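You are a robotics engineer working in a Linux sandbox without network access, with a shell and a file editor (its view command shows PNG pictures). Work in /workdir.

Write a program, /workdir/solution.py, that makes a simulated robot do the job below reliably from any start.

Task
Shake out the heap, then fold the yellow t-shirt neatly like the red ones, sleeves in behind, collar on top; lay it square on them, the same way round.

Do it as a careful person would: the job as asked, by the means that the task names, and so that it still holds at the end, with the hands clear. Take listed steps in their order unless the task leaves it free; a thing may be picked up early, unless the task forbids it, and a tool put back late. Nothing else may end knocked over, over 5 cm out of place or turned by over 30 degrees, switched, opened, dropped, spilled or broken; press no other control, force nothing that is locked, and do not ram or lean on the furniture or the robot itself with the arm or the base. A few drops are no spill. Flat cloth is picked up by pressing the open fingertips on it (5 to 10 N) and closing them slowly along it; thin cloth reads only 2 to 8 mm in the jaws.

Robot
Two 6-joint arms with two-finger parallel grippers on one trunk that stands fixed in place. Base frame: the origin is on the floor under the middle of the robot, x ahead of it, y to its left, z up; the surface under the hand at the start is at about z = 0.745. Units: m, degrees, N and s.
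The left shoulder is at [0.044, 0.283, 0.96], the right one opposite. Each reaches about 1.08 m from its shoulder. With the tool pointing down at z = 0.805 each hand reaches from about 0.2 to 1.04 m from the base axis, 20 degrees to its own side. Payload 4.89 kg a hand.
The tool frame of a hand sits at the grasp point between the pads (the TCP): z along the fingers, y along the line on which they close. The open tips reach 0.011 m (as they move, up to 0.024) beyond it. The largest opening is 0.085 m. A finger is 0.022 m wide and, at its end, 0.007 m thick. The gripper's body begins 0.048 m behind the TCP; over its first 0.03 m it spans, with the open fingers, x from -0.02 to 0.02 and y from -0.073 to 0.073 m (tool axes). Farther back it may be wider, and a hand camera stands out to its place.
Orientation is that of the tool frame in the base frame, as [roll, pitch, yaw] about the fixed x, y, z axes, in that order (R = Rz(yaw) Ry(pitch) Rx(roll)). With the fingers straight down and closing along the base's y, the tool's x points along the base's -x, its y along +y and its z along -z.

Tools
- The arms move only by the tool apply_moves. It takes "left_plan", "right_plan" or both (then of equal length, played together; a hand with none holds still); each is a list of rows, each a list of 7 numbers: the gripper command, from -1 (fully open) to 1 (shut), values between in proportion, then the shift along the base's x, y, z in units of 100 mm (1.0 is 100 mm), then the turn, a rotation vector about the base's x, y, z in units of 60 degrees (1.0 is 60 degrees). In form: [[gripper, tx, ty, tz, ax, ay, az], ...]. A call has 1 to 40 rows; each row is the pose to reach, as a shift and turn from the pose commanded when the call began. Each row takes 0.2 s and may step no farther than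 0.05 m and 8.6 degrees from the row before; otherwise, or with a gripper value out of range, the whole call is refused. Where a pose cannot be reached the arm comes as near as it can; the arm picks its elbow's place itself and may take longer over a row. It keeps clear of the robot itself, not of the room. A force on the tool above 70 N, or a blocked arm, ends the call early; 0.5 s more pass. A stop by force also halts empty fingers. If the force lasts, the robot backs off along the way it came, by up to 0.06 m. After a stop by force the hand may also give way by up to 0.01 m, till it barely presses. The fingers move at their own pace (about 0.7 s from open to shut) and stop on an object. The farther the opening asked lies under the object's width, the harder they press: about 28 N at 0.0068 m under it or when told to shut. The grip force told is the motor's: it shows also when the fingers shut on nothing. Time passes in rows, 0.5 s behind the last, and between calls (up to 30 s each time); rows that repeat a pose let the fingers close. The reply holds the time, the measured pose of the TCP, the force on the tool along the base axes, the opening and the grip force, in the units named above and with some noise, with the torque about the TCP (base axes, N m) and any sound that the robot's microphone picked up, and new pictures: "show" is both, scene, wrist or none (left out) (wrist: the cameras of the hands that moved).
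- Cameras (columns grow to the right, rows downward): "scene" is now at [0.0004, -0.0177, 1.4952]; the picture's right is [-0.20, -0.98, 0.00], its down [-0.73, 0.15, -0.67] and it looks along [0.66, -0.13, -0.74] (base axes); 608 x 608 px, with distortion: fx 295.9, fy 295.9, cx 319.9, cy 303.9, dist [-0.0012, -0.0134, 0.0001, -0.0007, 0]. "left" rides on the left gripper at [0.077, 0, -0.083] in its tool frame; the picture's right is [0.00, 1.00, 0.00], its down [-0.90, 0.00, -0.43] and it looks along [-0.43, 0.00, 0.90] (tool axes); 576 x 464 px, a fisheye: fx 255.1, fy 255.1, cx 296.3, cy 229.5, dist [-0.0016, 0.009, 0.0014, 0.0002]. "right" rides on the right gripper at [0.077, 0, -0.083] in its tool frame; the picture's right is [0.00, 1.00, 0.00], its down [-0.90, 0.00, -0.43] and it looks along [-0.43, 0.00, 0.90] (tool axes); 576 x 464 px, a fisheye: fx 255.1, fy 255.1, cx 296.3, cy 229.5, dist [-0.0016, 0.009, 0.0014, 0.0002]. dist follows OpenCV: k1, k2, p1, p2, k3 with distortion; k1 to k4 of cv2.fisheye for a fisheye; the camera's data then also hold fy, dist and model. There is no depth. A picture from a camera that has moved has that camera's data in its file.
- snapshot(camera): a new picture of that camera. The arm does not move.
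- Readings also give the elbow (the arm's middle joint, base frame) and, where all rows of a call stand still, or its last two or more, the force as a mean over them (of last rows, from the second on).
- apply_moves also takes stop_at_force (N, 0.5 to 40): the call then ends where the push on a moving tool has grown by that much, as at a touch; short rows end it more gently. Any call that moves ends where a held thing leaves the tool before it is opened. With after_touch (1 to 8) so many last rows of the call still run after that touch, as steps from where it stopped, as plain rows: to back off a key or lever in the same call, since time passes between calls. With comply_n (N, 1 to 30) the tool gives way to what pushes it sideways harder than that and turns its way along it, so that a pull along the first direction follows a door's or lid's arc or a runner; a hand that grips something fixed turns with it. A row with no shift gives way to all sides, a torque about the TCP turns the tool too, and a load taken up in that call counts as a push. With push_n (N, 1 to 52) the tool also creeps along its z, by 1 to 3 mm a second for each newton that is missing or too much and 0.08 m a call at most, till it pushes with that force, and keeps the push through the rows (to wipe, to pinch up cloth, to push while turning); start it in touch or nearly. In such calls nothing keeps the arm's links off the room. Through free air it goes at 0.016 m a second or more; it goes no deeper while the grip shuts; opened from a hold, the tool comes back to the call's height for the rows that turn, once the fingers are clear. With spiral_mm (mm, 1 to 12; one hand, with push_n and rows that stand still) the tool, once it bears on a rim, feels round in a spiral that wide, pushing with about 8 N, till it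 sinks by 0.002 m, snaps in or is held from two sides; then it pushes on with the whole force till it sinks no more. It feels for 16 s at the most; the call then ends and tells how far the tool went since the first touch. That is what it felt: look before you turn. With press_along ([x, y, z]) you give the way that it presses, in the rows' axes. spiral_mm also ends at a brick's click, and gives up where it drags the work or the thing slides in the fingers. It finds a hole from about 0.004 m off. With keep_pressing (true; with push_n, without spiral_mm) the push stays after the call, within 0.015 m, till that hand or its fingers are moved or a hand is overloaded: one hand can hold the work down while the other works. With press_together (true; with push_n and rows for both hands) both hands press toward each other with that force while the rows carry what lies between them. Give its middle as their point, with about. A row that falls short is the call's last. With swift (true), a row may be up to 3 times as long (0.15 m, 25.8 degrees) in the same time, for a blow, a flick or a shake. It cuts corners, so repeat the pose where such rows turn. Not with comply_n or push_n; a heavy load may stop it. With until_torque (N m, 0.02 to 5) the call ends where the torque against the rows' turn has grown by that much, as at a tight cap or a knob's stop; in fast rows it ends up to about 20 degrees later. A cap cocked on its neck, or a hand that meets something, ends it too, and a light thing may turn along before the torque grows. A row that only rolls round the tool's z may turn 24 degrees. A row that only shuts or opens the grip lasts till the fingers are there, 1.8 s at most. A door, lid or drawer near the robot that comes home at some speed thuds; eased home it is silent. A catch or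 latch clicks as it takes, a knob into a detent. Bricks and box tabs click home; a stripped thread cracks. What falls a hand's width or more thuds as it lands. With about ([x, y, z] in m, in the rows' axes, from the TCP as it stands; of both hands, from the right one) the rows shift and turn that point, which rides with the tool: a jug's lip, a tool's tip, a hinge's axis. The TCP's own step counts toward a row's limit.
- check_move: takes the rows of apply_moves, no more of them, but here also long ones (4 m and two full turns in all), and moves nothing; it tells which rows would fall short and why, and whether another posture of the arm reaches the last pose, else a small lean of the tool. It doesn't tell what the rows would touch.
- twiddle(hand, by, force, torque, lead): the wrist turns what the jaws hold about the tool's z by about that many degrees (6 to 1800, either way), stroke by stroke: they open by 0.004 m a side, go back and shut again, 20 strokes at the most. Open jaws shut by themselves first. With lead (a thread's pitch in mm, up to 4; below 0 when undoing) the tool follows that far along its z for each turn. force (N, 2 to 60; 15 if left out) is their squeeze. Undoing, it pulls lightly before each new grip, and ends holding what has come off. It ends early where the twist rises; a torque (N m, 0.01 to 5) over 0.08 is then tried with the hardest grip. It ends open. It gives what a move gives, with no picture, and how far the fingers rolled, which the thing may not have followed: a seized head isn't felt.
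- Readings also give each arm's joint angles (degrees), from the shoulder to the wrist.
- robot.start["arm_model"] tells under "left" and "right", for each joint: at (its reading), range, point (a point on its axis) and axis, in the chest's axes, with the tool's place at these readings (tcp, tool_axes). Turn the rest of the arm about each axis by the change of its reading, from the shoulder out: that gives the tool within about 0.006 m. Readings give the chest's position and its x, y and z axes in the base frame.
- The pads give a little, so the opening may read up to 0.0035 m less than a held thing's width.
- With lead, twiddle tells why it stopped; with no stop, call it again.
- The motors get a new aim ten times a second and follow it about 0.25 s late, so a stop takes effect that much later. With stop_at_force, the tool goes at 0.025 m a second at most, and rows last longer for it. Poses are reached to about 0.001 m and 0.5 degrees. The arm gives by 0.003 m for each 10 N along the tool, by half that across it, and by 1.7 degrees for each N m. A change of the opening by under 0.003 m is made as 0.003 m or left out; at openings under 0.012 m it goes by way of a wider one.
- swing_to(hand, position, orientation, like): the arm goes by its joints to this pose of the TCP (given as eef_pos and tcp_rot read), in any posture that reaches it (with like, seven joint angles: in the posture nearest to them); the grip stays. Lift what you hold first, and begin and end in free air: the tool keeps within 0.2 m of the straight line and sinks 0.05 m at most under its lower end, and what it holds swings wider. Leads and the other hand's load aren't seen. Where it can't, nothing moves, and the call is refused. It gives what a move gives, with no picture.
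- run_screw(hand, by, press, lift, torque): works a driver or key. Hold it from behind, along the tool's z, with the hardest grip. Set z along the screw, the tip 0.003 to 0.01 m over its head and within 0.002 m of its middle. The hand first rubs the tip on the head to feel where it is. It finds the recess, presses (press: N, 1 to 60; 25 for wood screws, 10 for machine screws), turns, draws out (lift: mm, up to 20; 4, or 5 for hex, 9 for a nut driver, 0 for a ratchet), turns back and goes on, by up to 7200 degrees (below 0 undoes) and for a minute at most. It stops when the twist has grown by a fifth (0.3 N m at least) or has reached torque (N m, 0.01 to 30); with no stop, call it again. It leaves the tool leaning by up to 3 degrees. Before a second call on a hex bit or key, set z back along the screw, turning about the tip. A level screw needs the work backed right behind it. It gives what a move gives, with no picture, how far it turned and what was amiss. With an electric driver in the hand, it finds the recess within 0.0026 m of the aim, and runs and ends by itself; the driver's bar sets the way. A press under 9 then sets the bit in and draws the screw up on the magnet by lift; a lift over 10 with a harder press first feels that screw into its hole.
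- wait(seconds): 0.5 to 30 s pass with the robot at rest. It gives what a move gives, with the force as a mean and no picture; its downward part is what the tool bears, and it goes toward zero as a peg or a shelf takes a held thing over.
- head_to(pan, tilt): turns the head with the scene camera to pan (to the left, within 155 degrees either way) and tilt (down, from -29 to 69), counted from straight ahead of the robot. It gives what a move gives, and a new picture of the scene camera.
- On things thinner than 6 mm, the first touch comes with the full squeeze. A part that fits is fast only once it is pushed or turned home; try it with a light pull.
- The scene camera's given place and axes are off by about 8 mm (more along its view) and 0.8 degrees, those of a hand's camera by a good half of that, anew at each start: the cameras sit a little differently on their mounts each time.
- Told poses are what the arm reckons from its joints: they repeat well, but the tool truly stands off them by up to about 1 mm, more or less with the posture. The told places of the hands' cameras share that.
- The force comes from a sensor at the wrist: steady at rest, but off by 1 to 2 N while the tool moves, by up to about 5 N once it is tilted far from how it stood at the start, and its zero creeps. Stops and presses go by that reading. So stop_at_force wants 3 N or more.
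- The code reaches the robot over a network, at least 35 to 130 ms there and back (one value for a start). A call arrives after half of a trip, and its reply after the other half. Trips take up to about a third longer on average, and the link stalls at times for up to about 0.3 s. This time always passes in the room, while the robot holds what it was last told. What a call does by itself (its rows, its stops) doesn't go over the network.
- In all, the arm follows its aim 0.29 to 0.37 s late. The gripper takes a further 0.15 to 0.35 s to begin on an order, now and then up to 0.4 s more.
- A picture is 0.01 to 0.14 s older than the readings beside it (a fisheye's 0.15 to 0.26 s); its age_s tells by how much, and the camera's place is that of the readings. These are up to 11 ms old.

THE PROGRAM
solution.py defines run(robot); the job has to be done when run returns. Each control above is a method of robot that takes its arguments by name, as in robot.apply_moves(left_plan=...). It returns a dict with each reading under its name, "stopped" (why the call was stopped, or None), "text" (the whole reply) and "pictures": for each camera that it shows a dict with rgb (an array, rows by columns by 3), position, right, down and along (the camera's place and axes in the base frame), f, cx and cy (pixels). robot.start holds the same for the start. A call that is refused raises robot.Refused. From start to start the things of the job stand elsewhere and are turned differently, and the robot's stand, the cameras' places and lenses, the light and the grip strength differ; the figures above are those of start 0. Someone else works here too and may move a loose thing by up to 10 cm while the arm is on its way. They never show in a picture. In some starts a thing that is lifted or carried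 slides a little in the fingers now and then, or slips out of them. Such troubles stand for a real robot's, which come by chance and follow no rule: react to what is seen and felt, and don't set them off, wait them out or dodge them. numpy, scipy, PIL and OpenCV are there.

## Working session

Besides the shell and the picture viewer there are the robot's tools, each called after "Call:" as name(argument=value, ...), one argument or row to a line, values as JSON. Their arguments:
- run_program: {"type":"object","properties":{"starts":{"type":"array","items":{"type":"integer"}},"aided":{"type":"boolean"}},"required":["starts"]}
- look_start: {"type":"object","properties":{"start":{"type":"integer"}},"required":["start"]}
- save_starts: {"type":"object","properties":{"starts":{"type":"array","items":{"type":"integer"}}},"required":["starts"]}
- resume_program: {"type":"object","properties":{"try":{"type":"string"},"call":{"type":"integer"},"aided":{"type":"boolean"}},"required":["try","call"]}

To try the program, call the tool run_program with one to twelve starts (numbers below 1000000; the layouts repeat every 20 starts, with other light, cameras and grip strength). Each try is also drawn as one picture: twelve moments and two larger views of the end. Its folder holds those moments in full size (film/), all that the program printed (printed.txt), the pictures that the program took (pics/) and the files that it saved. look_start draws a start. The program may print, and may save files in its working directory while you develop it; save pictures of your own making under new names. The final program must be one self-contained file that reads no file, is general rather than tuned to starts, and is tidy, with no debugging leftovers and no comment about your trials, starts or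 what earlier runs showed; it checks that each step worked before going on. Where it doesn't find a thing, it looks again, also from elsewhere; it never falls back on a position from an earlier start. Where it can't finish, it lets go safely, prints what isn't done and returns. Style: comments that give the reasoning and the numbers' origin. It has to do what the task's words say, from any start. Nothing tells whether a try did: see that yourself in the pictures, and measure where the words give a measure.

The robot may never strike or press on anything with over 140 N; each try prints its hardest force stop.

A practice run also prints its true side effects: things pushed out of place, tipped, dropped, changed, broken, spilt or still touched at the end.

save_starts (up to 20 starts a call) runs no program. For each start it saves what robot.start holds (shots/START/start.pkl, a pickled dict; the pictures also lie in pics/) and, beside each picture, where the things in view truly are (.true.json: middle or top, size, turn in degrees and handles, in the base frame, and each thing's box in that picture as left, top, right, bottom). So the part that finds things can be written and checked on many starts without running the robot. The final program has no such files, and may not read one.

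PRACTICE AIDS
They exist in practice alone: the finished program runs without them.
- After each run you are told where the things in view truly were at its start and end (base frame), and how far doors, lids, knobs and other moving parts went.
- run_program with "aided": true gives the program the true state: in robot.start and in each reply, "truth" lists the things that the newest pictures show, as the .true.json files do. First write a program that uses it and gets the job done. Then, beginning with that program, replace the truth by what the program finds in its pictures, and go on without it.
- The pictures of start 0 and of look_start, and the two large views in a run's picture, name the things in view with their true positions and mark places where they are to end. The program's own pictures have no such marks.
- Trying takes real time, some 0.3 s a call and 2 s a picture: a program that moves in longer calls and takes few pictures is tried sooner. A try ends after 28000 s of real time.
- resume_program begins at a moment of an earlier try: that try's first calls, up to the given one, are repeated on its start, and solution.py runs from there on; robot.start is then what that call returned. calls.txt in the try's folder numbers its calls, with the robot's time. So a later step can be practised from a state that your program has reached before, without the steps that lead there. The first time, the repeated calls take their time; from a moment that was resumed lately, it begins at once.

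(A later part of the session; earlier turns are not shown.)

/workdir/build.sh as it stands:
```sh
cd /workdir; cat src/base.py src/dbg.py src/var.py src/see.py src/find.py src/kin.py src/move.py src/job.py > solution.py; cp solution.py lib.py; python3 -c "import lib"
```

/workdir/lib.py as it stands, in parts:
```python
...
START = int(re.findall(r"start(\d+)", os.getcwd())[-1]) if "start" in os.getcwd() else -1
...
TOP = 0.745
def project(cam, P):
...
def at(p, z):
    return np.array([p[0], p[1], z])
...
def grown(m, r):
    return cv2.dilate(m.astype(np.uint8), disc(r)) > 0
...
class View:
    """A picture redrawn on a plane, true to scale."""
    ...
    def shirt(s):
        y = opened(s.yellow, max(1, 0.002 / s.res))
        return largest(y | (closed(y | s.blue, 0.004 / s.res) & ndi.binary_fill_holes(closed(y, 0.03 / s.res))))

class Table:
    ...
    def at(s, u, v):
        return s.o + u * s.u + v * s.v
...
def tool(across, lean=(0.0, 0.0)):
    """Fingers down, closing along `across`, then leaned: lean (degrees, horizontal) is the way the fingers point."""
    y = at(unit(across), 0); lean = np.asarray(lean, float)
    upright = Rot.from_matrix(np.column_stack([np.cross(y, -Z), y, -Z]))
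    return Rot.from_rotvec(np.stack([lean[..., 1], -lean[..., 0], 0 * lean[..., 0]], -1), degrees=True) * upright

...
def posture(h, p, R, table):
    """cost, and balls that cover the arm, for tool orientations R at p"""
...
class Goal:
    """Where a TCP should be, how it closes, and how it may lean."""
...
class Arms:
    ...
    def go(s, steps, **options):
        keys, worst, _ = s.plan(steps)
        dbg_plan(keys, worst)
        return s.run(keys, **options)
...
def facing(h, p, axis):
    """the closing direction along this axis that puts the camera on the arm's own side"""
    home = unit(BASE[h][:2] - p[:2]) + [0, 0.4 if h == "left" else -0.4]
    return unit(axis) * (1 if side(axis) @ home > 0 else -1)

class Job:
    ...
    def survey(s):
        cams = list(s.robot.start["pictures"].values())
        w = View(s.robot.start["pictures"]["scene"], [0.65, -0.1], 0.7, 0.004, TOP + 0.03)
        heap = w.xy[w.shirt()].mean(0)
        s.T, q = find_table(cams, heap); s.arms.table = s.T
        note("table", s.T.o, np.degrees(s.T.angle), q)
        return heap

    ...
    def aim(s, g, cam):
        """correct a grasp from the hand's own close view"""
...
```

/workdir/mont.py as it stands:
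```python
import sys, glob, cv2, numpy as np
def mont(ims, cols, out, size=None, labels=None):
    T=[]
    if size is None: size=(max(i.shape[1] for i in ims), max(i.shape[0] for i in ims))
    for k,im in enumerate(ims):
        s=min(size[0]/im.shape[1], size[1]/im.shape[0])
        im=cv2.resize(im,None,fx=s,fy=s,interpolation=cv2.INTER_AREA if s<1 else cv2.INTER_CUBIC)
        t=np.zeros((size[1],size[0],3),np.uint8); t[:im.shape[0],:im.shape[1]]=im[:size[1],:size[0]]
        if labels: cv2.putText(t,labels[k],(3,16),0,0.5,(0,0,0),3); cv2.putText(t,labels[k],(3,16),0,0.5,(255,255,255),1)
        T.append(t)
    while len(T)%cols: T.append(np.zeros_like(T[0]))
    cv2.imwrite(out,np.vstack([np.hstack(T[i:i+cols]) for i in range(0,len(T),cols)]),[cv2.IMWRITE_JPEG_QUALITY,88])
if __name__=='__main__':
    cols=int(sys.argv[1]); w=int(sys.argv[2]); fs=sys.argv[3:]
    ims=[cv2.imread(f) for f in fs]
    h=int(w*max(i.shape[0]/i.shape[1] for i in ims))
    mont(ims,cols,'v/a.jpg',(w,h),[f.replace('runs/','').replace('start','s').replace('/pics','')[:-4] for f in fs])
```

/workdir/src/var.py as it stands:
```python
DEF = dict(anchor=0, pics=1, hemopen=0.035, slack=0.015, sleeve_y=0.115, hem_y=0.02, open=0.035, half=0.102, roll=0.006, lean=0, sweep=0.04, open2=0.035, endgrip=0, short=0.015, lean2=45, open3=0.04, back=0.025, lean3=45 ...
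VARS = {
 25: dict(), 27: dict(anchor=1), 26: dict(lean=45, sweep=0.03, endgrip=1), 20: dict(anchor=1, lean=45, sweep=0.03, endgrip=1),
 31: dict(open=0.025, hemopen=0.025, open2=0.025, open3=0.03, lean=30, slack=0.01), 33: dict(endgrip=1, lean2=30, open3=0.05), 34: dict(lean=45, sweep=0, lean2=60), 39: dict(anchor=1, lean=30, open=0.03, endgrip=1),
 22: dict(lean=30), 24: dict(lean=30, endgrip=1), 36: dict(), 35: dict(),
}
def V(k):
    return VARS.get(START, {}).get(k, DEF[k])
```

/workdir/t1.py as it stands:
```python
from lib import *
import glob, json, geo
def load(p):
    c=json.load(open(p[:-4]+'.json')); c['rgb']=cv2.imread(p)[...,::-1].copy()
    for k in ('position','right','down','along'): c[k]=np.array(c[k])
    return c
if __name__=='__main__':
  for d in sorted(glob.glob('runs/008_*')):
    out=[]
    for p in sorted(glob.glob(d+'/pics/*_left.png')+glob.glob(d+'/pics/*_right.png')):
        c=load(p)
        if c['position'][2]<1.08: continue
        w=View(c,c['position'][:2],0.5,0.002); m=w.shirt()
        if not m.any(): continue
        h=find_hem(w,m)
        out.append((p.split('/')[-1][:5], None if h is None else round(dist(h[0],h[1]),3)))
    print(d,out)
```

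View /workdir/v/a.jpg

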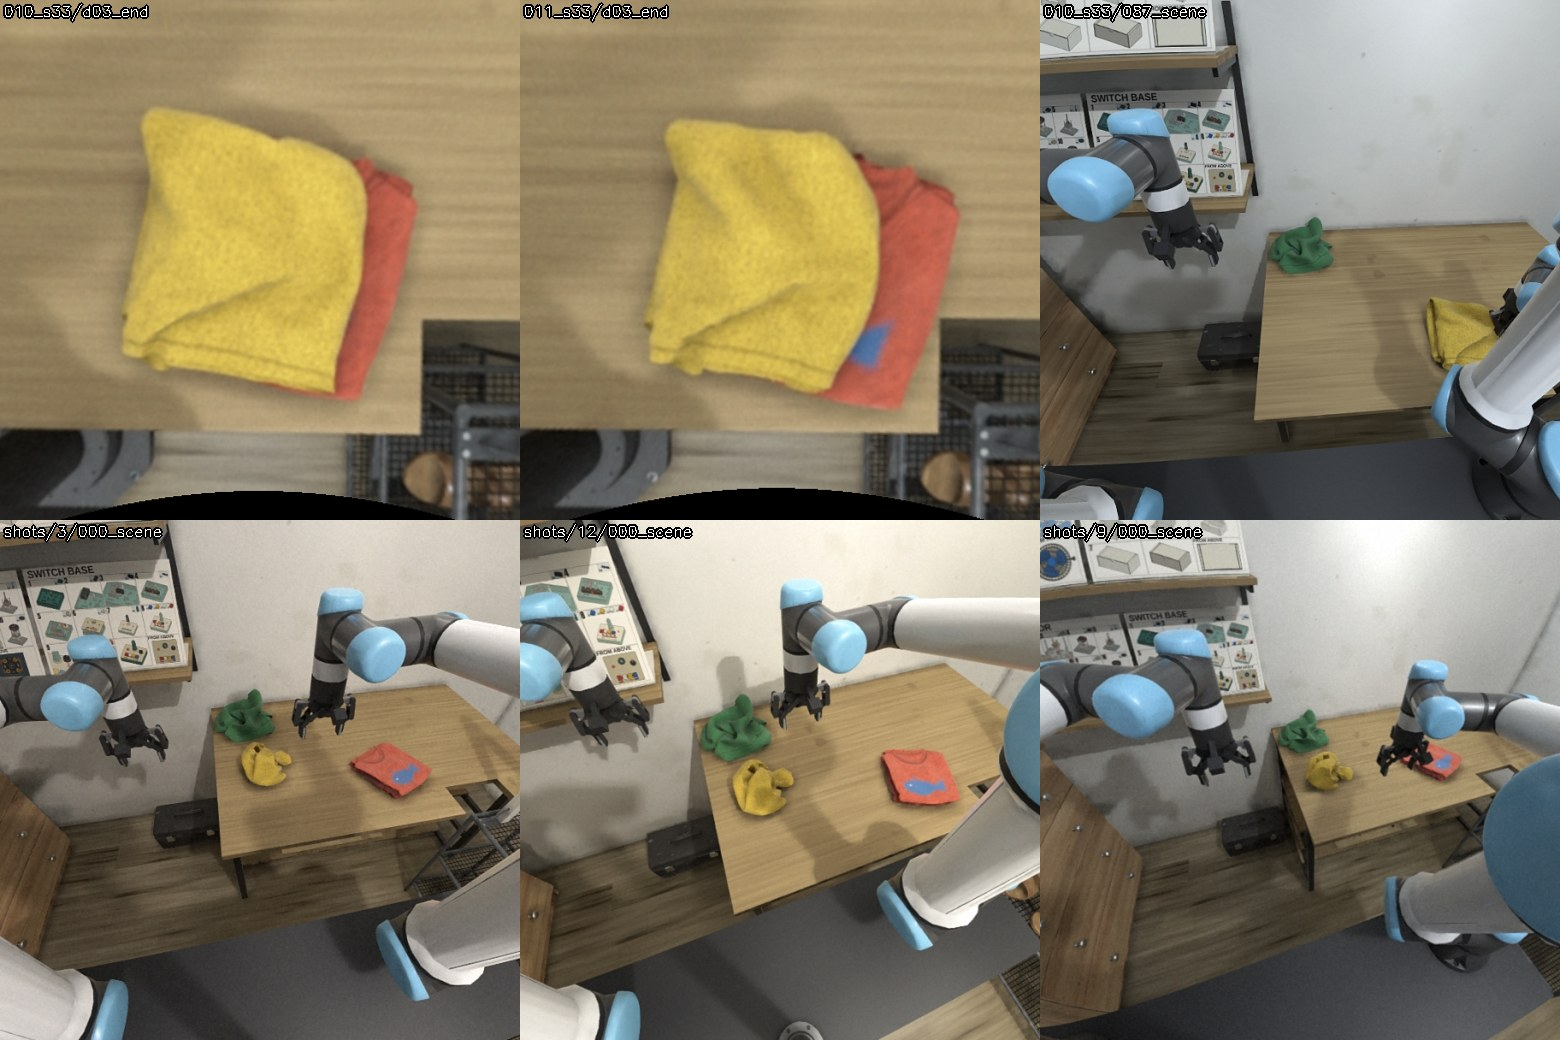

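```bash
cd /workdir && sh build.sh && cat > src/exp.py <<'E'

import pickle
def run(robot):
    s = Job(robot); A = s.arms; s.survey()
    out = []
    if START == 32:
      for h, sg in (("left", 1), ("right", -1)):
        for y in (0.15, 0.0, -0.15):
            for z in (0.78, 0.9, 1.05, 1.27):
                for ac, lean in (((0, 1), (0, 0)), ((1, 0), (0, 0)), ((1, 0), (20, 0)), ((1, 0), (45, 0)), ((1, 0), (0, -35)), ((1, 0), (-25, 0))):
                    if h == "right" and (z != 0.78 or y < -0.1): continue
                    lean = np.array(lean) * [1, sg]
                    R = tool(facing(h, np.array([0.4, sg * y]), np.array(ac)), lean)
                    xs = np.arange(0.42, 0.035, -0.01)
                    rows = [[-0.0, *((np.array([x, sg * y, z]) - A.aim[h][0]) * 10).tolist(), *((R * A.aim[h][1].inv()).as_rotvec(degrees=True) / 60).tolist()] for x in xs]
                    r = robot.check_move(**{h + "_plan": rows})
                    out.append((h, sg * y, z, R.as_quat(), ac, lean, xs, r["text"]))
      pickle.dump(out, open("probe.pkl", "wb"))
    robot.head_to(pan=-65, tilt=40); robot.head_to(pan=-100, tilt=40); robot.head_to(pan=40, tilt=25)
    p = s.T.at(0.05, 0.7)
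    A.go([{"right": Goal(at(p, 1.2), s.T.u, 0.085)}], show="wrist")
E
cat lib.py src/exp.py > solution.py
```

```text
(no output)
```

Call:
run_program(
  starts=[32,30,29],
  aided=true,
)

```text
start 32: the program ran to its end; ended at 14 s after 88 calls; force stops 0; side effects: none; picture: runs/013_start32/film.png
truly, at the start (base frame, m): yellow t-shirt middle [0.541, -0.096, 0.777], its own corners (two of the hem, then the upper outer ends) [[0.509, -0.043, 0.746], [0.565, -0.084, 0.746], [0.552, -0.202, 0.748], [0.511, -0.13, 0.746]], the middle of its top edge [0.511, -0.117, 0.804], 18% lying open; switch base leaflet middle [0.829, 0.312, 1.213], turned -90.0 degrees
truly, at the end (base frame, m): yellow t-shirt middle [0.541, -0.096, 0.777], its own corners (two of the hem, then the upper outer ends) [[0.509, -0.043, 0.746], [0.565, -0.084, 0.746], [0.552, -0.202, 0.748], [0.511, -0.13, 0.746]], the middle of its top edge [0.511, -0.117, 0.804], 18% lying open; switch base leaflet middle [0.829, 0.312, 1.213], turned -90.0 degrees

start 30: the program ran to its end; ended at 11 s after 4 calls; force stops 0; side effects: none; picture: runs/013_start30/film.png
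truly, at the start (base frame, m): yellow t-shirt middle [0.61, 0.264, 0.777], its own corners (two of the hem, then the upper outer ends) [[0.597, 0.324, 0.746], [0.637, 0.267, 0.746], [0.585, 0.16, 0.749], [0.57, 0.242, 0.746]], the middle of its top edge [0.575, 0.254, 0.804], 18% lying open; folded red t-shirt middle [0.428, -0.213, 0.776], turned -104.0 degrees; folded red t-shirt middle [0.438, -0.214, 0.755], turned -107.0 degrees
truly, at the end (base frame, m): yellow t-shirt middle [0.61, 0.264, 0.777], its own corners (two of the hem, then the upper outer ends) [[0.597, 0.324, 0.746], [0.637, 0.267, 0.746], [0.585, 0.16, 0.749], [0.57, 0.242, 0.746]], the middle of its top edge [0.575, 0.254, 0.804], 18% lying open; folded red t-shirt middle [0.428, -0.213, 0.776], turned -104.0 degrees

start 29: the program ran to its end; ended at 11 s after 4 calls; force stops 0; side effects: none; picture: runs/013_start29/film.png
truly, at the start (base frame, m): yellow t-shirt middle [0.771, -0.343, 0.777], its own corners (two of the hem, then the upper outer ends) [[0.77, -0.282, 0.746], [0.799, -0.345, 0.746], [0.729, -0.441, 0.749], [0.729, -0.358, 0.746]], the middle of its top edge [0.735, -0.347, 0.804], 18% lying open
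truly, at the end (base frame, m): yellow t-shirt middle [0.771, -0.343, 0.777], its own corners (two of the hem, then the upper outer ends) [[0.77, -0.282, 0.746], [0.799, -0.345, 0.746], [0.729, -0.441, 0.749], [0.729, -0.358, 0.746]], the middle of its top edge [0.735, -0.347, 0.804], 18% lying open
```

```bash
cd /workdir && python3 -c "
import pickle
o=pickle.load(open('runs/013_start32/probe.pkl','rb'))
print(o[6][-1][:900]); print(o[27][-1][:600])"; ls runs/013_start30/pics/*.png; python3 mont.py 3 520 runs/013_start30/pics/00[123]_scene.png runs/013_start29/pics/001_scene.png runs/013_start30/pics/00[45]_right.png runs/013_start32/pics/001_scene.png
```

```text
every row is in reach
left hand would fall short: row 16, 17, 18, 19, 20, 21, 22, 23, 24, 25, 26, 27, 28, 29, 30, 31, 32, 33, 34, 35, 36, 37, 38, 39 (row 16: the arm would meet the robot's body; short by 0.006 m and 0.0 degrees; no clear posture reaches the last pose from here)
runs/013_start30/pics/000_left.png
runs/013_start30/pics/000_right.png
runs/013_start30/pics/000_scene.png
runs/013_start30/pics/001_scene.png
runs/013_start30/pics/002_scene.png
runs/013_start30/pics/003_scene.png
runs/013_start30/pics/004_right.png[ WARN:0@0.046] global loadsave.cpp:275 findDecoder imread_('runs/013_start32/pics/001_scene.png'): can't open/read file: check file path/integrity
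Traceback (most recent call last):
  File "/workdir/mont.py", line 16, in <module>
    h=int(w*max(i.shape[0]/i.shape[1] for i in ims))
            ~~~^^^^^^^^^^^^^^^^^^^^^^^^^^^^^^^^^^^^
  File "/workdir/mont.py", line 16, in <genexpr>
    h=int(w*max(i.shape[0]/i.shape[1] for i in ims))
                ^^^^^^^
AttributeError: 'NoneType' object has no attribute 'shape'
```

```bash
cd /workdir && python3 - <<'E'
import pickle,re
from lib import *
o=pickle.load(open('runs/013_start32/probe.pkl','rb'))
T=Table([0.19,0.06],0)
for h,y,z,q,ac,lean,xs,t in o:
    m=re.search(r"row (\d+): ([^;]*)",t)
    if not m: print(h[0],y,z,ac,lean,'ok'); continue
    k=int(m.group(1))-1; x=xs[k]
    c,b,_=posture(h,np.array([x,y,z]),Rot.from_quat(q),T); b=b[0]
    print(h[0],y,z,ac,lean,'x=%.2f'%x,m.group(2)[-14:],'p3',b[12].round(2),'p4',b[14].round(2),'p5',b[15].round(2),'lens',b[19].round(2))
E
python3 mont.py 3 500 runs/013_start30/pics/00[123]_scene.png runs/013_start29/pics/001_scene.png runs/013_start30/pics/004_right.png runs/013_start29/pics/004_right.png
```

```text
l 0.15 0.78 (0, 1) [0 0] x=0.17 e robot's body p3 [0.18 0.32 1.02] p4 [0.08 0.2  1.02] p5 [0.17 0.15 1.04] lens [0.09 0.15 0.86]
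l 0.15 0.78 (1, 0) [0 0] x=0.21 e robot's body p3 [0.21 0.32 1.02] p4 [0.12 0.19 1.02] p5 [0.21 0.15 1.04] lens [0.21 0.23 0.86]
l 0.15 0.78 (1, 0) [20  0] x=0.24 e robot's body p3 [0.18 0.31 0.98] p4 [0.07 0.2  0.98] p5 [0.15 0.15 1.03] lens [0.21 0.23 0.86]
l 0.15 0.78 (1, 0) [45  0] x=0.27 e robot's body p3 [0.15 0.3  0.9 ] p4 [0.03 0.21 0.9 ] p5 [0.08 0.15 0.97] lens [0.21 0.23 0.84]
l 0.15 0.78 (1, 0) [  0 -35] x=0.30 e robot's body p3 [0.2  0.42 0.98] p4 [0.2  0.27 0.98] p5 [0.3  0.3  0.99] lens [0.3  0.26 0.8 ]
l 0.15 0.78 (1, 0) [-25   0] x=0.21 e robot's body p3 [0.29 0.31 1.04] p4 [0.22 0.17 1.04] p5 [0.32 0.15 1.02] lens [0.25 0.23 0.86]
l 0.15 0.9 (0, 1) [0 0] ok
l 0.15 0.9 (1, 0) [0 0] ok
l 0.15 0.9 (1, 0) [20  0] ok
l 0.15 0.9 (1, 0) [45  0] ok
l 0.15 0.9 (1, 0) [  0 -35] x=0.22 e robot's body p3 [0.12 0.42 1.1 ] p4 [0.12 0.27 1.1 ] p5 [0.22 0.3  1.11] lens [0.22 0.26 0.92]
l 0.15 0.9 (1, 0) [-25   0] ok
l 0.15 1.05 (0, 1) [0 0] ok
l 0.15 1.05 (1, 0) [0 0] ok
l 0.15 1.05 (1, 0) [20  0] ok
l 0.15 1.05 (1, 0) [45  0] ok
l 0.15 1.05 (1, 0) [  0 -35] x=0.07 m this posture p3 [-0.04  0.41  1.25] p4 [-0.03  0.26  1.25] p5 [0.07 0.3  1.26] lens [0.07 0.26 1.07]
l 0.15 1.05 (1, 0) [-25   0] ok
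l 0.15 1.27 (0, 1) [0 0] ok
l 0.15 1.27 (1, 0) [0 0] ok
l 0.15 1.27 (1, 0) [20  0] ok
l 0.15 1.27 (1, 0) [45  0] ok
l 0.15 1.27 (1, 0) [  0 -35] x=0.07 m this posture p3 [-0.04  0.41  1.47] p4 [-0.03  0.26  1.47] p5 [0.07 0.3  1.48] lens [0.07 0.26 1.29]
l 0.15 1.27 (1, 0) [-25   0] ok
l 0.0 0.78 (0, 1) [0 0] x=0.17 e robot's body p3 [0.23 0.16 1.02] p4 [0.1  0.07 1.02] p5 [0.17 0.   1.04] lens [0.09 0.   0.86]
l 0.0 0.78 (1, 0) [0 0] x=0.21 e robot's body p3 [0.26 0.16 1.02] p4 [0.13 0.07 1.02] p5 [0.21 0.   1.04] lens [0.21 0.08 0.86]
l 0.0 0.78 (1, 0) [20  0] x=0.24 e robot's body p3 [0.22 0.15 0.99] p4 [0.09 0.07 0.99] p5 [ 0.15 -0.    1.03] lens [0.21 0.08 0.86]
l 0.0 0.78 (1, 0) [45  0] x=0.27 e robot's body p3 [0.18 0.14 0.91] p4 [0.04 0.08 0.91] p5 [0.08 0.   0.97] lens [0.21 0.08 0.84]
l 0.0 0.78 (1, 0) [  0 -35] x=0.22 e robot's body p3 [0.22 0.3  0.94] p4 [0.13 0.18 0.94] p5 [0.22 0.15 0.99] lens [0.22 0.11 0.8 ]
l 0.0 0.78 (1, 0) [-25   0] x=0.21 e robot's body p3 [0.33 0.16 1.03] p4 [0.23 0.05 1.03] p5 [0.32 0.   1.02] lens [0.25 0.08 0.86]
l 0.0 0.9 (0, 1) [0 0] ok
l 0.0 0.9 (1, 0) [0 0] ok
l 0.0 0.9 (1, 0) [20  0] x=0.07 e robot's body p3 [0.11 0.12 1.12] p4 [-0.05  0.1   1.12] p5 [-0.02 -0.    1.15] lens [0.04 0.08 0.98]
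l 0.0 0.9 (1, 0) [45  0] x=0.17 e robot's body p3 [0.11 0.12 1.05] p4 [-0.04  0.09  1.05] p5 [-0.02  0.    1.09] lens [0.11 0.08 0.96]
l 0.0 0.9 (1, 0) [  0 -35] ok
l 0.0 0.9 (1, 0) [-25   0] ok
l 0.0 1.05 (0, 1) [0 0] ok
l 0.0 1.05 (1, 0) [0 0] ok
l 0.0 1.05 (1, 0) [20  0] x=0.07 e robot's body p3 [0.11 0.12 1.27] p4 [-0.05  0.1   1.27] p5 [-0.02 -0.    1.3 ] lens [0.04 0.08 1.13]
l 0.0 1.05 (1, 0) [45  0] x=0.17 e robot's body p3 [0.11 0.12 1.2 ] p4 [-0.04  0.09  1.2 ] p5 [-0.02  0.    1.24] lens [0.11 0.08 1.11]
l 0.0 1.05 (1, 0) [  0 -35] ok
l 0.0 1.05 (1, 0) [-25   0] ok
l 0.0 1.27 (0, 1) [0 0] x=0.09 e robot's body p3 [0.18 0.14 1.51] p4 [0.03 0.08 1.51] p5 [0.09 0.   1.53] lens [0.01 0.   1.35]
l 0.0 1.27 (1, 0) [0 0] x=0.09 e robot's body p3 [0.18 0.14 1.51] p4 [0.03 0.08 1.51] p5 [0.09 0.   1.53] lens [0.09 0.08 1.35]
l 0.0 1.27 (1, 0) [20  0] x=0.16 e robot's body p3 [0.17 0.14 1.48] p4 [0.02 0.09 1.48] p5 [ 0.07 -0.    1.52] lens [0.13 0.08 1.35]
l 0.0 1.27 (1, 0) [45  0] x=0.19 e robot's body p3 [0.13 0.13 1.42] p4 [-0.02  0.09  1.42] p5 [0.   0.   1.46] lens [0.13 0.08 1.33]
l 0.0 1.27 (1, 0) [  0 -35] ok
l 0.0 1.27 (1, 0) [-25   0] ok
l -0.15 0.78 (0, 1) [0 0] x=0.17 e robot's body p3 [ 0.25 -0.    1.02] p4 [ 0.11 -0.07  1.02] p5 [ 0.17 -0.15  1.04] lens [ 0.09 -0.15  0.86]
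l -0.15 0.78 (1, 0) [0 0] x=0.21 e robot's body p3 [0.28 0.   1.02] p4 [ 0.15 -0.07  1.02] p5 [ 0.21 -0.15  1.04] lens [ 0.21 -0.07  0.86]
l -0.15 0.78 (1, 0) [20  0] x=0.24 e robot's body p3 [ 0.24 -0.01  0.99] p4 [ 0.1  -0.07  0.99] p5 [ 0.15 -0.15  1.03] lens [ 0.21 -0.07  0.86]
l -0.15 0.78 (1, 0) [45  0] x=0.27 e robot's body p3 [ 0.2  -0.02  0.92] p4 [ 0.05 -0.06  0.92] p5 [ 0.08 -0.15  0.97] lens [ 0.21 -0.07  0.84]
l -0.15 0.78 (1, 0) [  0 -35] x=0.22 e robot's body p3 [0.27 0.14 0.93] p4 [0.15 0.05 0.93] p5 [0.22 0.   0.99] lens [ 0.22 -0.04  0.8 ]
l -0.15 0.78 (1, 0) [-25   0] x=0.21 e robot's body p3 [0.36 0.01 1.03] p4 [ 0.24 -0.08  1.03] p5 [ 0.32 -0.15  1.02] lens [ 0.25 -0.07  0.86]
l -0.15 0.9 (0, 1) [0 0] x=0.13  the other arm p3 [ 0.22 -0.01  1.14] p4 [ 0.08 -0.06  1.14] p5 [ 0.13 -0.15  1.16] lens [ 0.05 -0.15  0.98]
l -0.15 0.9 (1, 0) [0 0] x=0.11  the other arm p3 [ 0.21 -0.01  1.14] p4 [ 0.06 -0.06  1.14] p5 [ 0.11 -0.15  1.16] lens [ 0.11 -0.07  0.98]
l -0.15 0.9 (1, 0) [20  0] x=0.15  the other arm p3 [ 0.17 -0.02  1.12] p4 [ 0.02 -0.06  1.12] p5 [ 0.06 -0.15  1.15] lens [ 0.12 -0.07  0.98]
l -0.15 0.9 (1, 0) [45  0] x=0.18  the other arm p3 [ 0.13 -0.03  1.06] p4 [-0.03 -0.06  1.06] p5 [-0.01 -0.15  1.09] lens [ 0.12 -0.07  0.96]
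l -0.15 0.9 (1, 0) [  0 -35] ok
l -0.15 0.9 (1, 0) [-25   0] x=0.07  the other arm p3 [ 0.25 -0.01  1.14] p4 [ 0.11 -0.07  1.14] p5 [ 0.18 -0.15  1.14] lens [ 0.11 -0.07  0.98]
l -0.15 1.05 (0, 1) [0 0] x=0.15  the other arm p3 [ 0.24 -0.01  1.29] p4 [ 0.09 -0.07  1.29] p5 [ 0.15 -0.15  1.31] lens [ 0.07 -0.15  1.13]
l -0.15 1.05 (1, 0) [0 0] x=0.15  the other arm p3 [ 0.24 -0.01  1.29] p4 [ 0.09 -0.07  1.29] p5 [ 0.15 -0.15  1.31] lens [ 0.15 -0.07  1.13]
l -0.15 1.05 (1, 0) [20  0] x=0.24  the other arm p3 [ 0.24 -0.01  1.26] p4 [ 0.1  -0.07  1.26] p5 [ 0.15 -0.15  1.3 ] lens [ 0.21 -0.07  1.13]
l -0.15 1.05 (1, 0) [45  0] x=0.16 e robot's body p3 [ 0.11 -0.04  1.21] p4 [-0.04 -0.05  1.21] p5 [-0.03 -0.15  1.24] lens [ 0.1  -0.07  1.11]
l -0.15 1.05 (1, 0) [  0 -35] ok
l -0.15 1.05 (1, 0) [-25   0] ok
l -0.15 1.27 (0, 1) [0 0] x=0.19  the other arm p3 [ 0.27 -0.    1.51] p4 [ 0.13 -0.07  1.51] p5 [ 0.19 -0.15  1.53] lens [ 0.11 -0.15  1.35]
l -0.15 1.27 (1, 0) [0 0] x=0.19  the other arm p3 [ 0.27 -0.    1.51] p4 [ 0.13 -0.07  1.51] p5 [ 0.19 -0.15  1.53] lens [ 0.19 -0.07  1.35]
l -0.15 1.27 (1, 0) [20  0] x=0.22  the other arm p3 [ 0.23 -0.01  1.48] p4 [ 0.08 -0.06  1.48] p5 [ 0.13 -0.15  1.52] lens [ 0.19 -0.07  1.35]
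l -0.15 1.27 (1, 0) [45  0] x=0.27  the other arm p3 [ 0.2  -0.02  1.41] p4 [ 0.05 -0.06  1.41] p5 [ 0.08 -0.15  1.46] lens [ 0.21 -0.07  1.33]
l -0.15 1.27 (1, 0) [  0 -35] x=0.05 e robot's body p3 [0.15 0.11 1.41] p4 [0.01 0.06 1.41] p5 [0.05 0.   1.48] lens [ 0.05 -0.04  1.29]
l -0.15 1.27 (1, 0) [-25   0] x=0.42  the shoulder) p3 [0.54 0.01 1.52] p4 [ 0.44 -0.1   1.52] p5 [ 0.53 -0.15  1.51] lens [ 0.46 -0.07  1.35]
r -0.15 0.78 (0, 1) [0 0] x=0.17 e robot's body p3 [ 0.18 -0.32  1.02] p4 [ 0.08 -0.2   1.02] p5 [ 0.17 -0.15  1.04] lens [ 0.09 -0.15  0.86]
r -0.15 0.78 (1, 0) [0 0] x=0.21 e robot's body p3 [ 0.21 -0.32  1.02] p4 [ 0.12 -0.19  1.02] p5 [ 0.21 -0.15  1.04] lens [ 0.21 -0.23  0.86]
r -0.15 0.78 (1, 0) [20  0] x=0.24 e robot's body p3 [ 0.18 -0.31  0.98] p4 [ 0.07 -0.2   0.98] p5 [ 0.15 -0.15  1.03] lens [ 0.21 -0.23  0.86]
r -0.15 0.78 (1, 0) [45  0] x=0.27 e robot's body p3 [ 0.15 -0.3   0.9 ] p4 [ 0.03 -0.21  0.9 ] p5 [ 0.08 -0.15  0.97] lens [ 0.21 -0.23  0.84]
r -0.15 0.78 (1, 0) [ 0 35] x=0.30 e robot's body p3 [ 0.2  -0.42  0.98] p4 [ 0.2  -0.27  0.98] p5 [ 0.3  -0.3   0.99] lens [ 0.3  -0.26  0.8 ]
r -0.15 0.78 (1, 0) [-25   0] x=0.21 e robot's body p3 [ 0.29 -0.31  1.04] p4 [ 0.22 -0.17  1.04] p5 [ 0.32 -0.15  1.02] lens [ 0.25 -0.23  0.86]
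r -0.0 0.78 (0, 1) [0 0] x=0.17 e robot's body p3 [ 0.23 -0.16  1.02] p4 [ 0.1  -0.07  1.02] p5 [0.17 0.   1.04] lens [0.09 0.   0.86]
r -0.0 0.78 (1, 0) [0 0] x=0.21 e robot's body p3 [ 0.26 -0.16  1.02] p4 [ 0.13 -0.07  1.02] p5 [0.21 0.   1.04] lens [ 0.21 -0.08  0.86]
r -0.0 0.78 (1, 0) [20  0] x=0.24 e robot's body p3 [ 0.22 -0.15  0.99] p4 [ 0.09 -0.07  0.99] p5 [0.15 0.   1.03] lens [ 0.21 -0.08  0.86]
r -0.0 0.78 (1, 0) [45  0] x=0.27 e robot's body p3 [ 0.18 -0.14  0.91] p4 [ 0.04 -0.08  0.91] p5 [0.08 0.   0.97] lens [ 0.21 -0.08  0.84]
r -0.0 0.78 (1, 0) [ 0 35] x=0.22 e robot's body p3 [ 0.22 -0.3   0.94] p4 [ 0.13 -0.18  0.94] p5 [ 0.22 -0.15  0.99] lens [ 0.22 -0.11  0.8 ]
r -0.0 0.78 (1, 0) [-25   0] x=0.21 e robot's body p3 [ 0.33 -0.16  1.03] p4 [ 0.23 -0.05  1.03] p5 [ 0.32 -0.    1.02] lens [ 0.25 -0.08  0.86]
```

View /workdir/v/a.jpg

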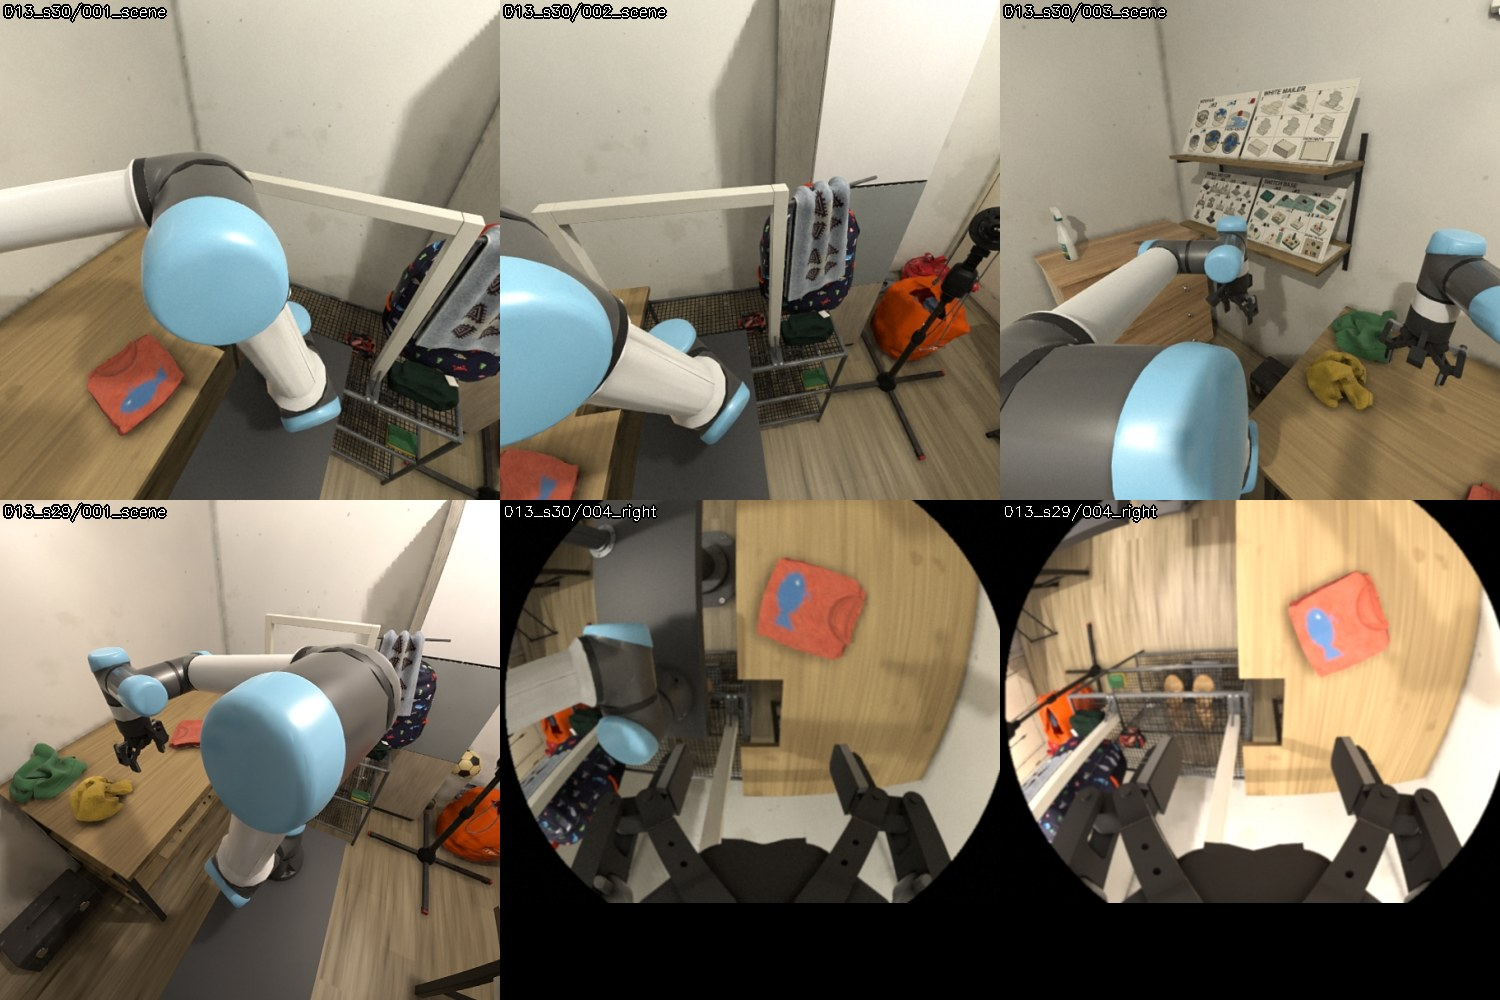

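```bash
cd /workdir && cat > t3.py <<'E'
from lib import *
from t1 import load
import pickle,glob
Ls=pickle.load(open('layouts.pkl','rb'))
from scipy.optimize import least_squares
def tri(obs):
    def r(x):
        out=[]
        for f,l,px in obs:
            T=Table(Ls[l]['o'],Ls[l]['a']); u,v,_=project(load(f),at(T.at(x[0],x[1]),x[2])); out+=[u-px[0],v-px[1]]
        return out
    s=least_squares(r,[0,1,1.1]); print(s.x.round(3),np.round(s.fun))
k=608/500
tri([('runs/013_start30/pics/002_scene.png',10,(38*k,208*k)),('runs/013_start29/pics/001_scene.png',9,(266*k,116*k))])
tri([('runs/013_start30/pics/002_scene.png',10,(282*k,187*k)),('runs/013_start29/pics/001_scene.png',9,(378*k,128*k))])
for d in sorted(glob.glob('runs/009_*')):
    for f in sorted(glob.glob(d+'/pics/*_left.png'))[6:12:3]+sorted(glob.glob(d+'/pics/*_right.png'))[6:12:3]:
        c=load(f); p=c['position']; ctr=p[:2]+c['along'][:2]*(p[2]-TOP)/max(.3,-c['along'][2])*0.5
        w=View(c,ctr,0.5*(p[2]-TOP)+0.03,0.002); m=w.shirt()
        if m.sum()<300: continue
        y=~grown(~m,2)&(w.light>3.6)&(w.b<-0.3); wd=w.wood&~grown(m,3)
        if wd.sum()<100: continue
        q=lambda x:np.percentile(x,[1,50,99]).round(2).tolist()
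        if f.endswith('left.png') or '35' in d: print(d[-2:],f[-13:-4],'Y a',q(w.a[y]),'b',q(w.b[y]),'W a',q(w.a[wd]),'b',q(w.b[wd]))
E
python3 t3.py
```

```text
[-0.025  0.945  1.288] [-1. -1.  4.  3.]
[-0.459  0.938  1.294] [ 1. -1. -2.  1.]
20 /031_left Y a [0.14, 0.16, 0.2] b [-0.92, -0.81, -0.72] W a [0.09, 0.12, 0.24] b [-0.48, -0.24, -0.2]
20 /046_left Y a [0.15, 0.16, 0.17] b [-0.84, -0.8, -0.67] W a [0.09, 0.11, 0.24] b [-0.49, -0.24, -0.2]
22 /032_left Y a [0.14, 0.2, 0.23] b [-0.96, -0.87, -0.72] W a [0.11, 0.17, 0.29] b [-0.52, -0.29, -0.2]
22 /045_left Y a [0.06, 0.19, 0.26] b [-1.0, -0.83, -0.65] W a [0.11, 0.17, 0.28] b [-0.52, -0.29, -0.19]
24 /033_left Y a [0.15, 0.17, 0.2] b [-0.92, -0.84, -0.74] W a [0.1, 0.14, 0.26] b [-0.52, -0.27, -0.2]
24 /046_left Y a [0.16, 0.17, 0.18] b [-0.87, -0.83, -0.71] W a [0.1, 0.13, 0.26] b [-0.51, -0.27, -0.21]
25 /031_left Y a [0.14, 0.16, 0.2] b [-0.89, -0.81, -0.73] W a [0.09, 0.12, 0.25] b [-0.5, -0.24, -0.2]
25 /045_left Y a [0.15, 0.16, 0.18] b [-0.86, -0.81, -0.67] W a [0.09, 0.12, 0.25] b [-0.5, -0.24, -0.2]
26 /032_left Y a [0.07, 0.14, 0.17] b [-0.85, -0.81, -0.7] W a [0.09, 0.12, 0.24] b [-0.49, -0.25, -0.21]
26 /048_left Y a [0.13, 0.15, 0.18] b [-0.85, -0.81, -0.64] W a [0.09, 0.12, 0.25] b [-0.51, -0.25, -0.21]
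27 /028_left Y a [0.14, 0.2, 0.23] b [-0.94, -0.89, -0.76] W a [0.11, 0.18, 0.21] b [-0.4, -0.38, -0.2]
31 /031_left Y a [0.18, 0.19, 0.21] b [-0.86, -0.8, -0.72] W a [0.13, 0.16, 0.29] b [-0.5, -0.23, -0.19]
31 /044_left Y a [0.18, 0.19, 0.21] b [-0.84, -0.8, -0.67] W a [0.13, 0.16, 0.29] b [-0.51, -0.24, -0.2]
33 /032_left Y a [0.13, 0.15, 0.17] b [-0.85, -0.79, -0.69] W a [0.08, 0.11, 0.24] b [-0.49, -0.24, -0.19]
33 /046_left Y a [0.14, 0.15, 0.16] b [-0.82, -0.79, -0.7] W a [0.08, 0.11, 0.24] b [-0.49, -0.23, -0.19]
34 /031_left Y a [0.14, 0.15, 0.17] b [-0.93, -0.88, -0.72] W a [0.06, 0.1, 0.22] b [-0.53, -0.28, -0.2]
34 /044_left Y a [0.13, 0.15, 0.16] b [-0.91, -0.85, -0.73] W a [0.06, 0.1, 0.22] b [-0.52, -0.27, -0.2]
35 /033_left Y a [0.19, 0.21, 0.25] b [-0.94, -0.86, -0.77] W a [0.14, 0.16, 0.29] b [-0.51, -0.27, -0.21]
35 /047_left Y a [0.19, 0.21, 0.22] b [-0.9, -0.84, -0.71] W a [0.14, 0.16, 0.3] b [-0.52, -0.27, -0.21]
35 038_right Y a [0.27, 0.29, 0.3] b [-1.02, -0.96, -0.89] W a [0.18, 0.28, 0.29] b [-0.47, -0.42, -0.24]
36 /031_left Y a [0.13, 0.14, 0.18] b [-0.89, -0.76, -0.69] W a [0.08, 0.13, 0.25] b [-0.5, -0.25, -0.19]
36 /044_left Y a [0.12, 0.14, 0.16] b [-0.8, -0.74, -0.67] W a [0.08, 0.13, 0.26] b [-0.51, -0.26, -0.19]
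39 /029_left Y a [0.14, 0.19, 0.24] b [-0.98, -0.84, -0.71] W a [0.12, 0.18, 0.3] b [-0.55, -0.32, -0.19]
39 /044_left Y a [0.14, 0.18, 0.22] b [-0.92, -0.81, -0.68] W a [0.12, 0.18, 0.31] b [-0.55, -0.31, -0.19]
```

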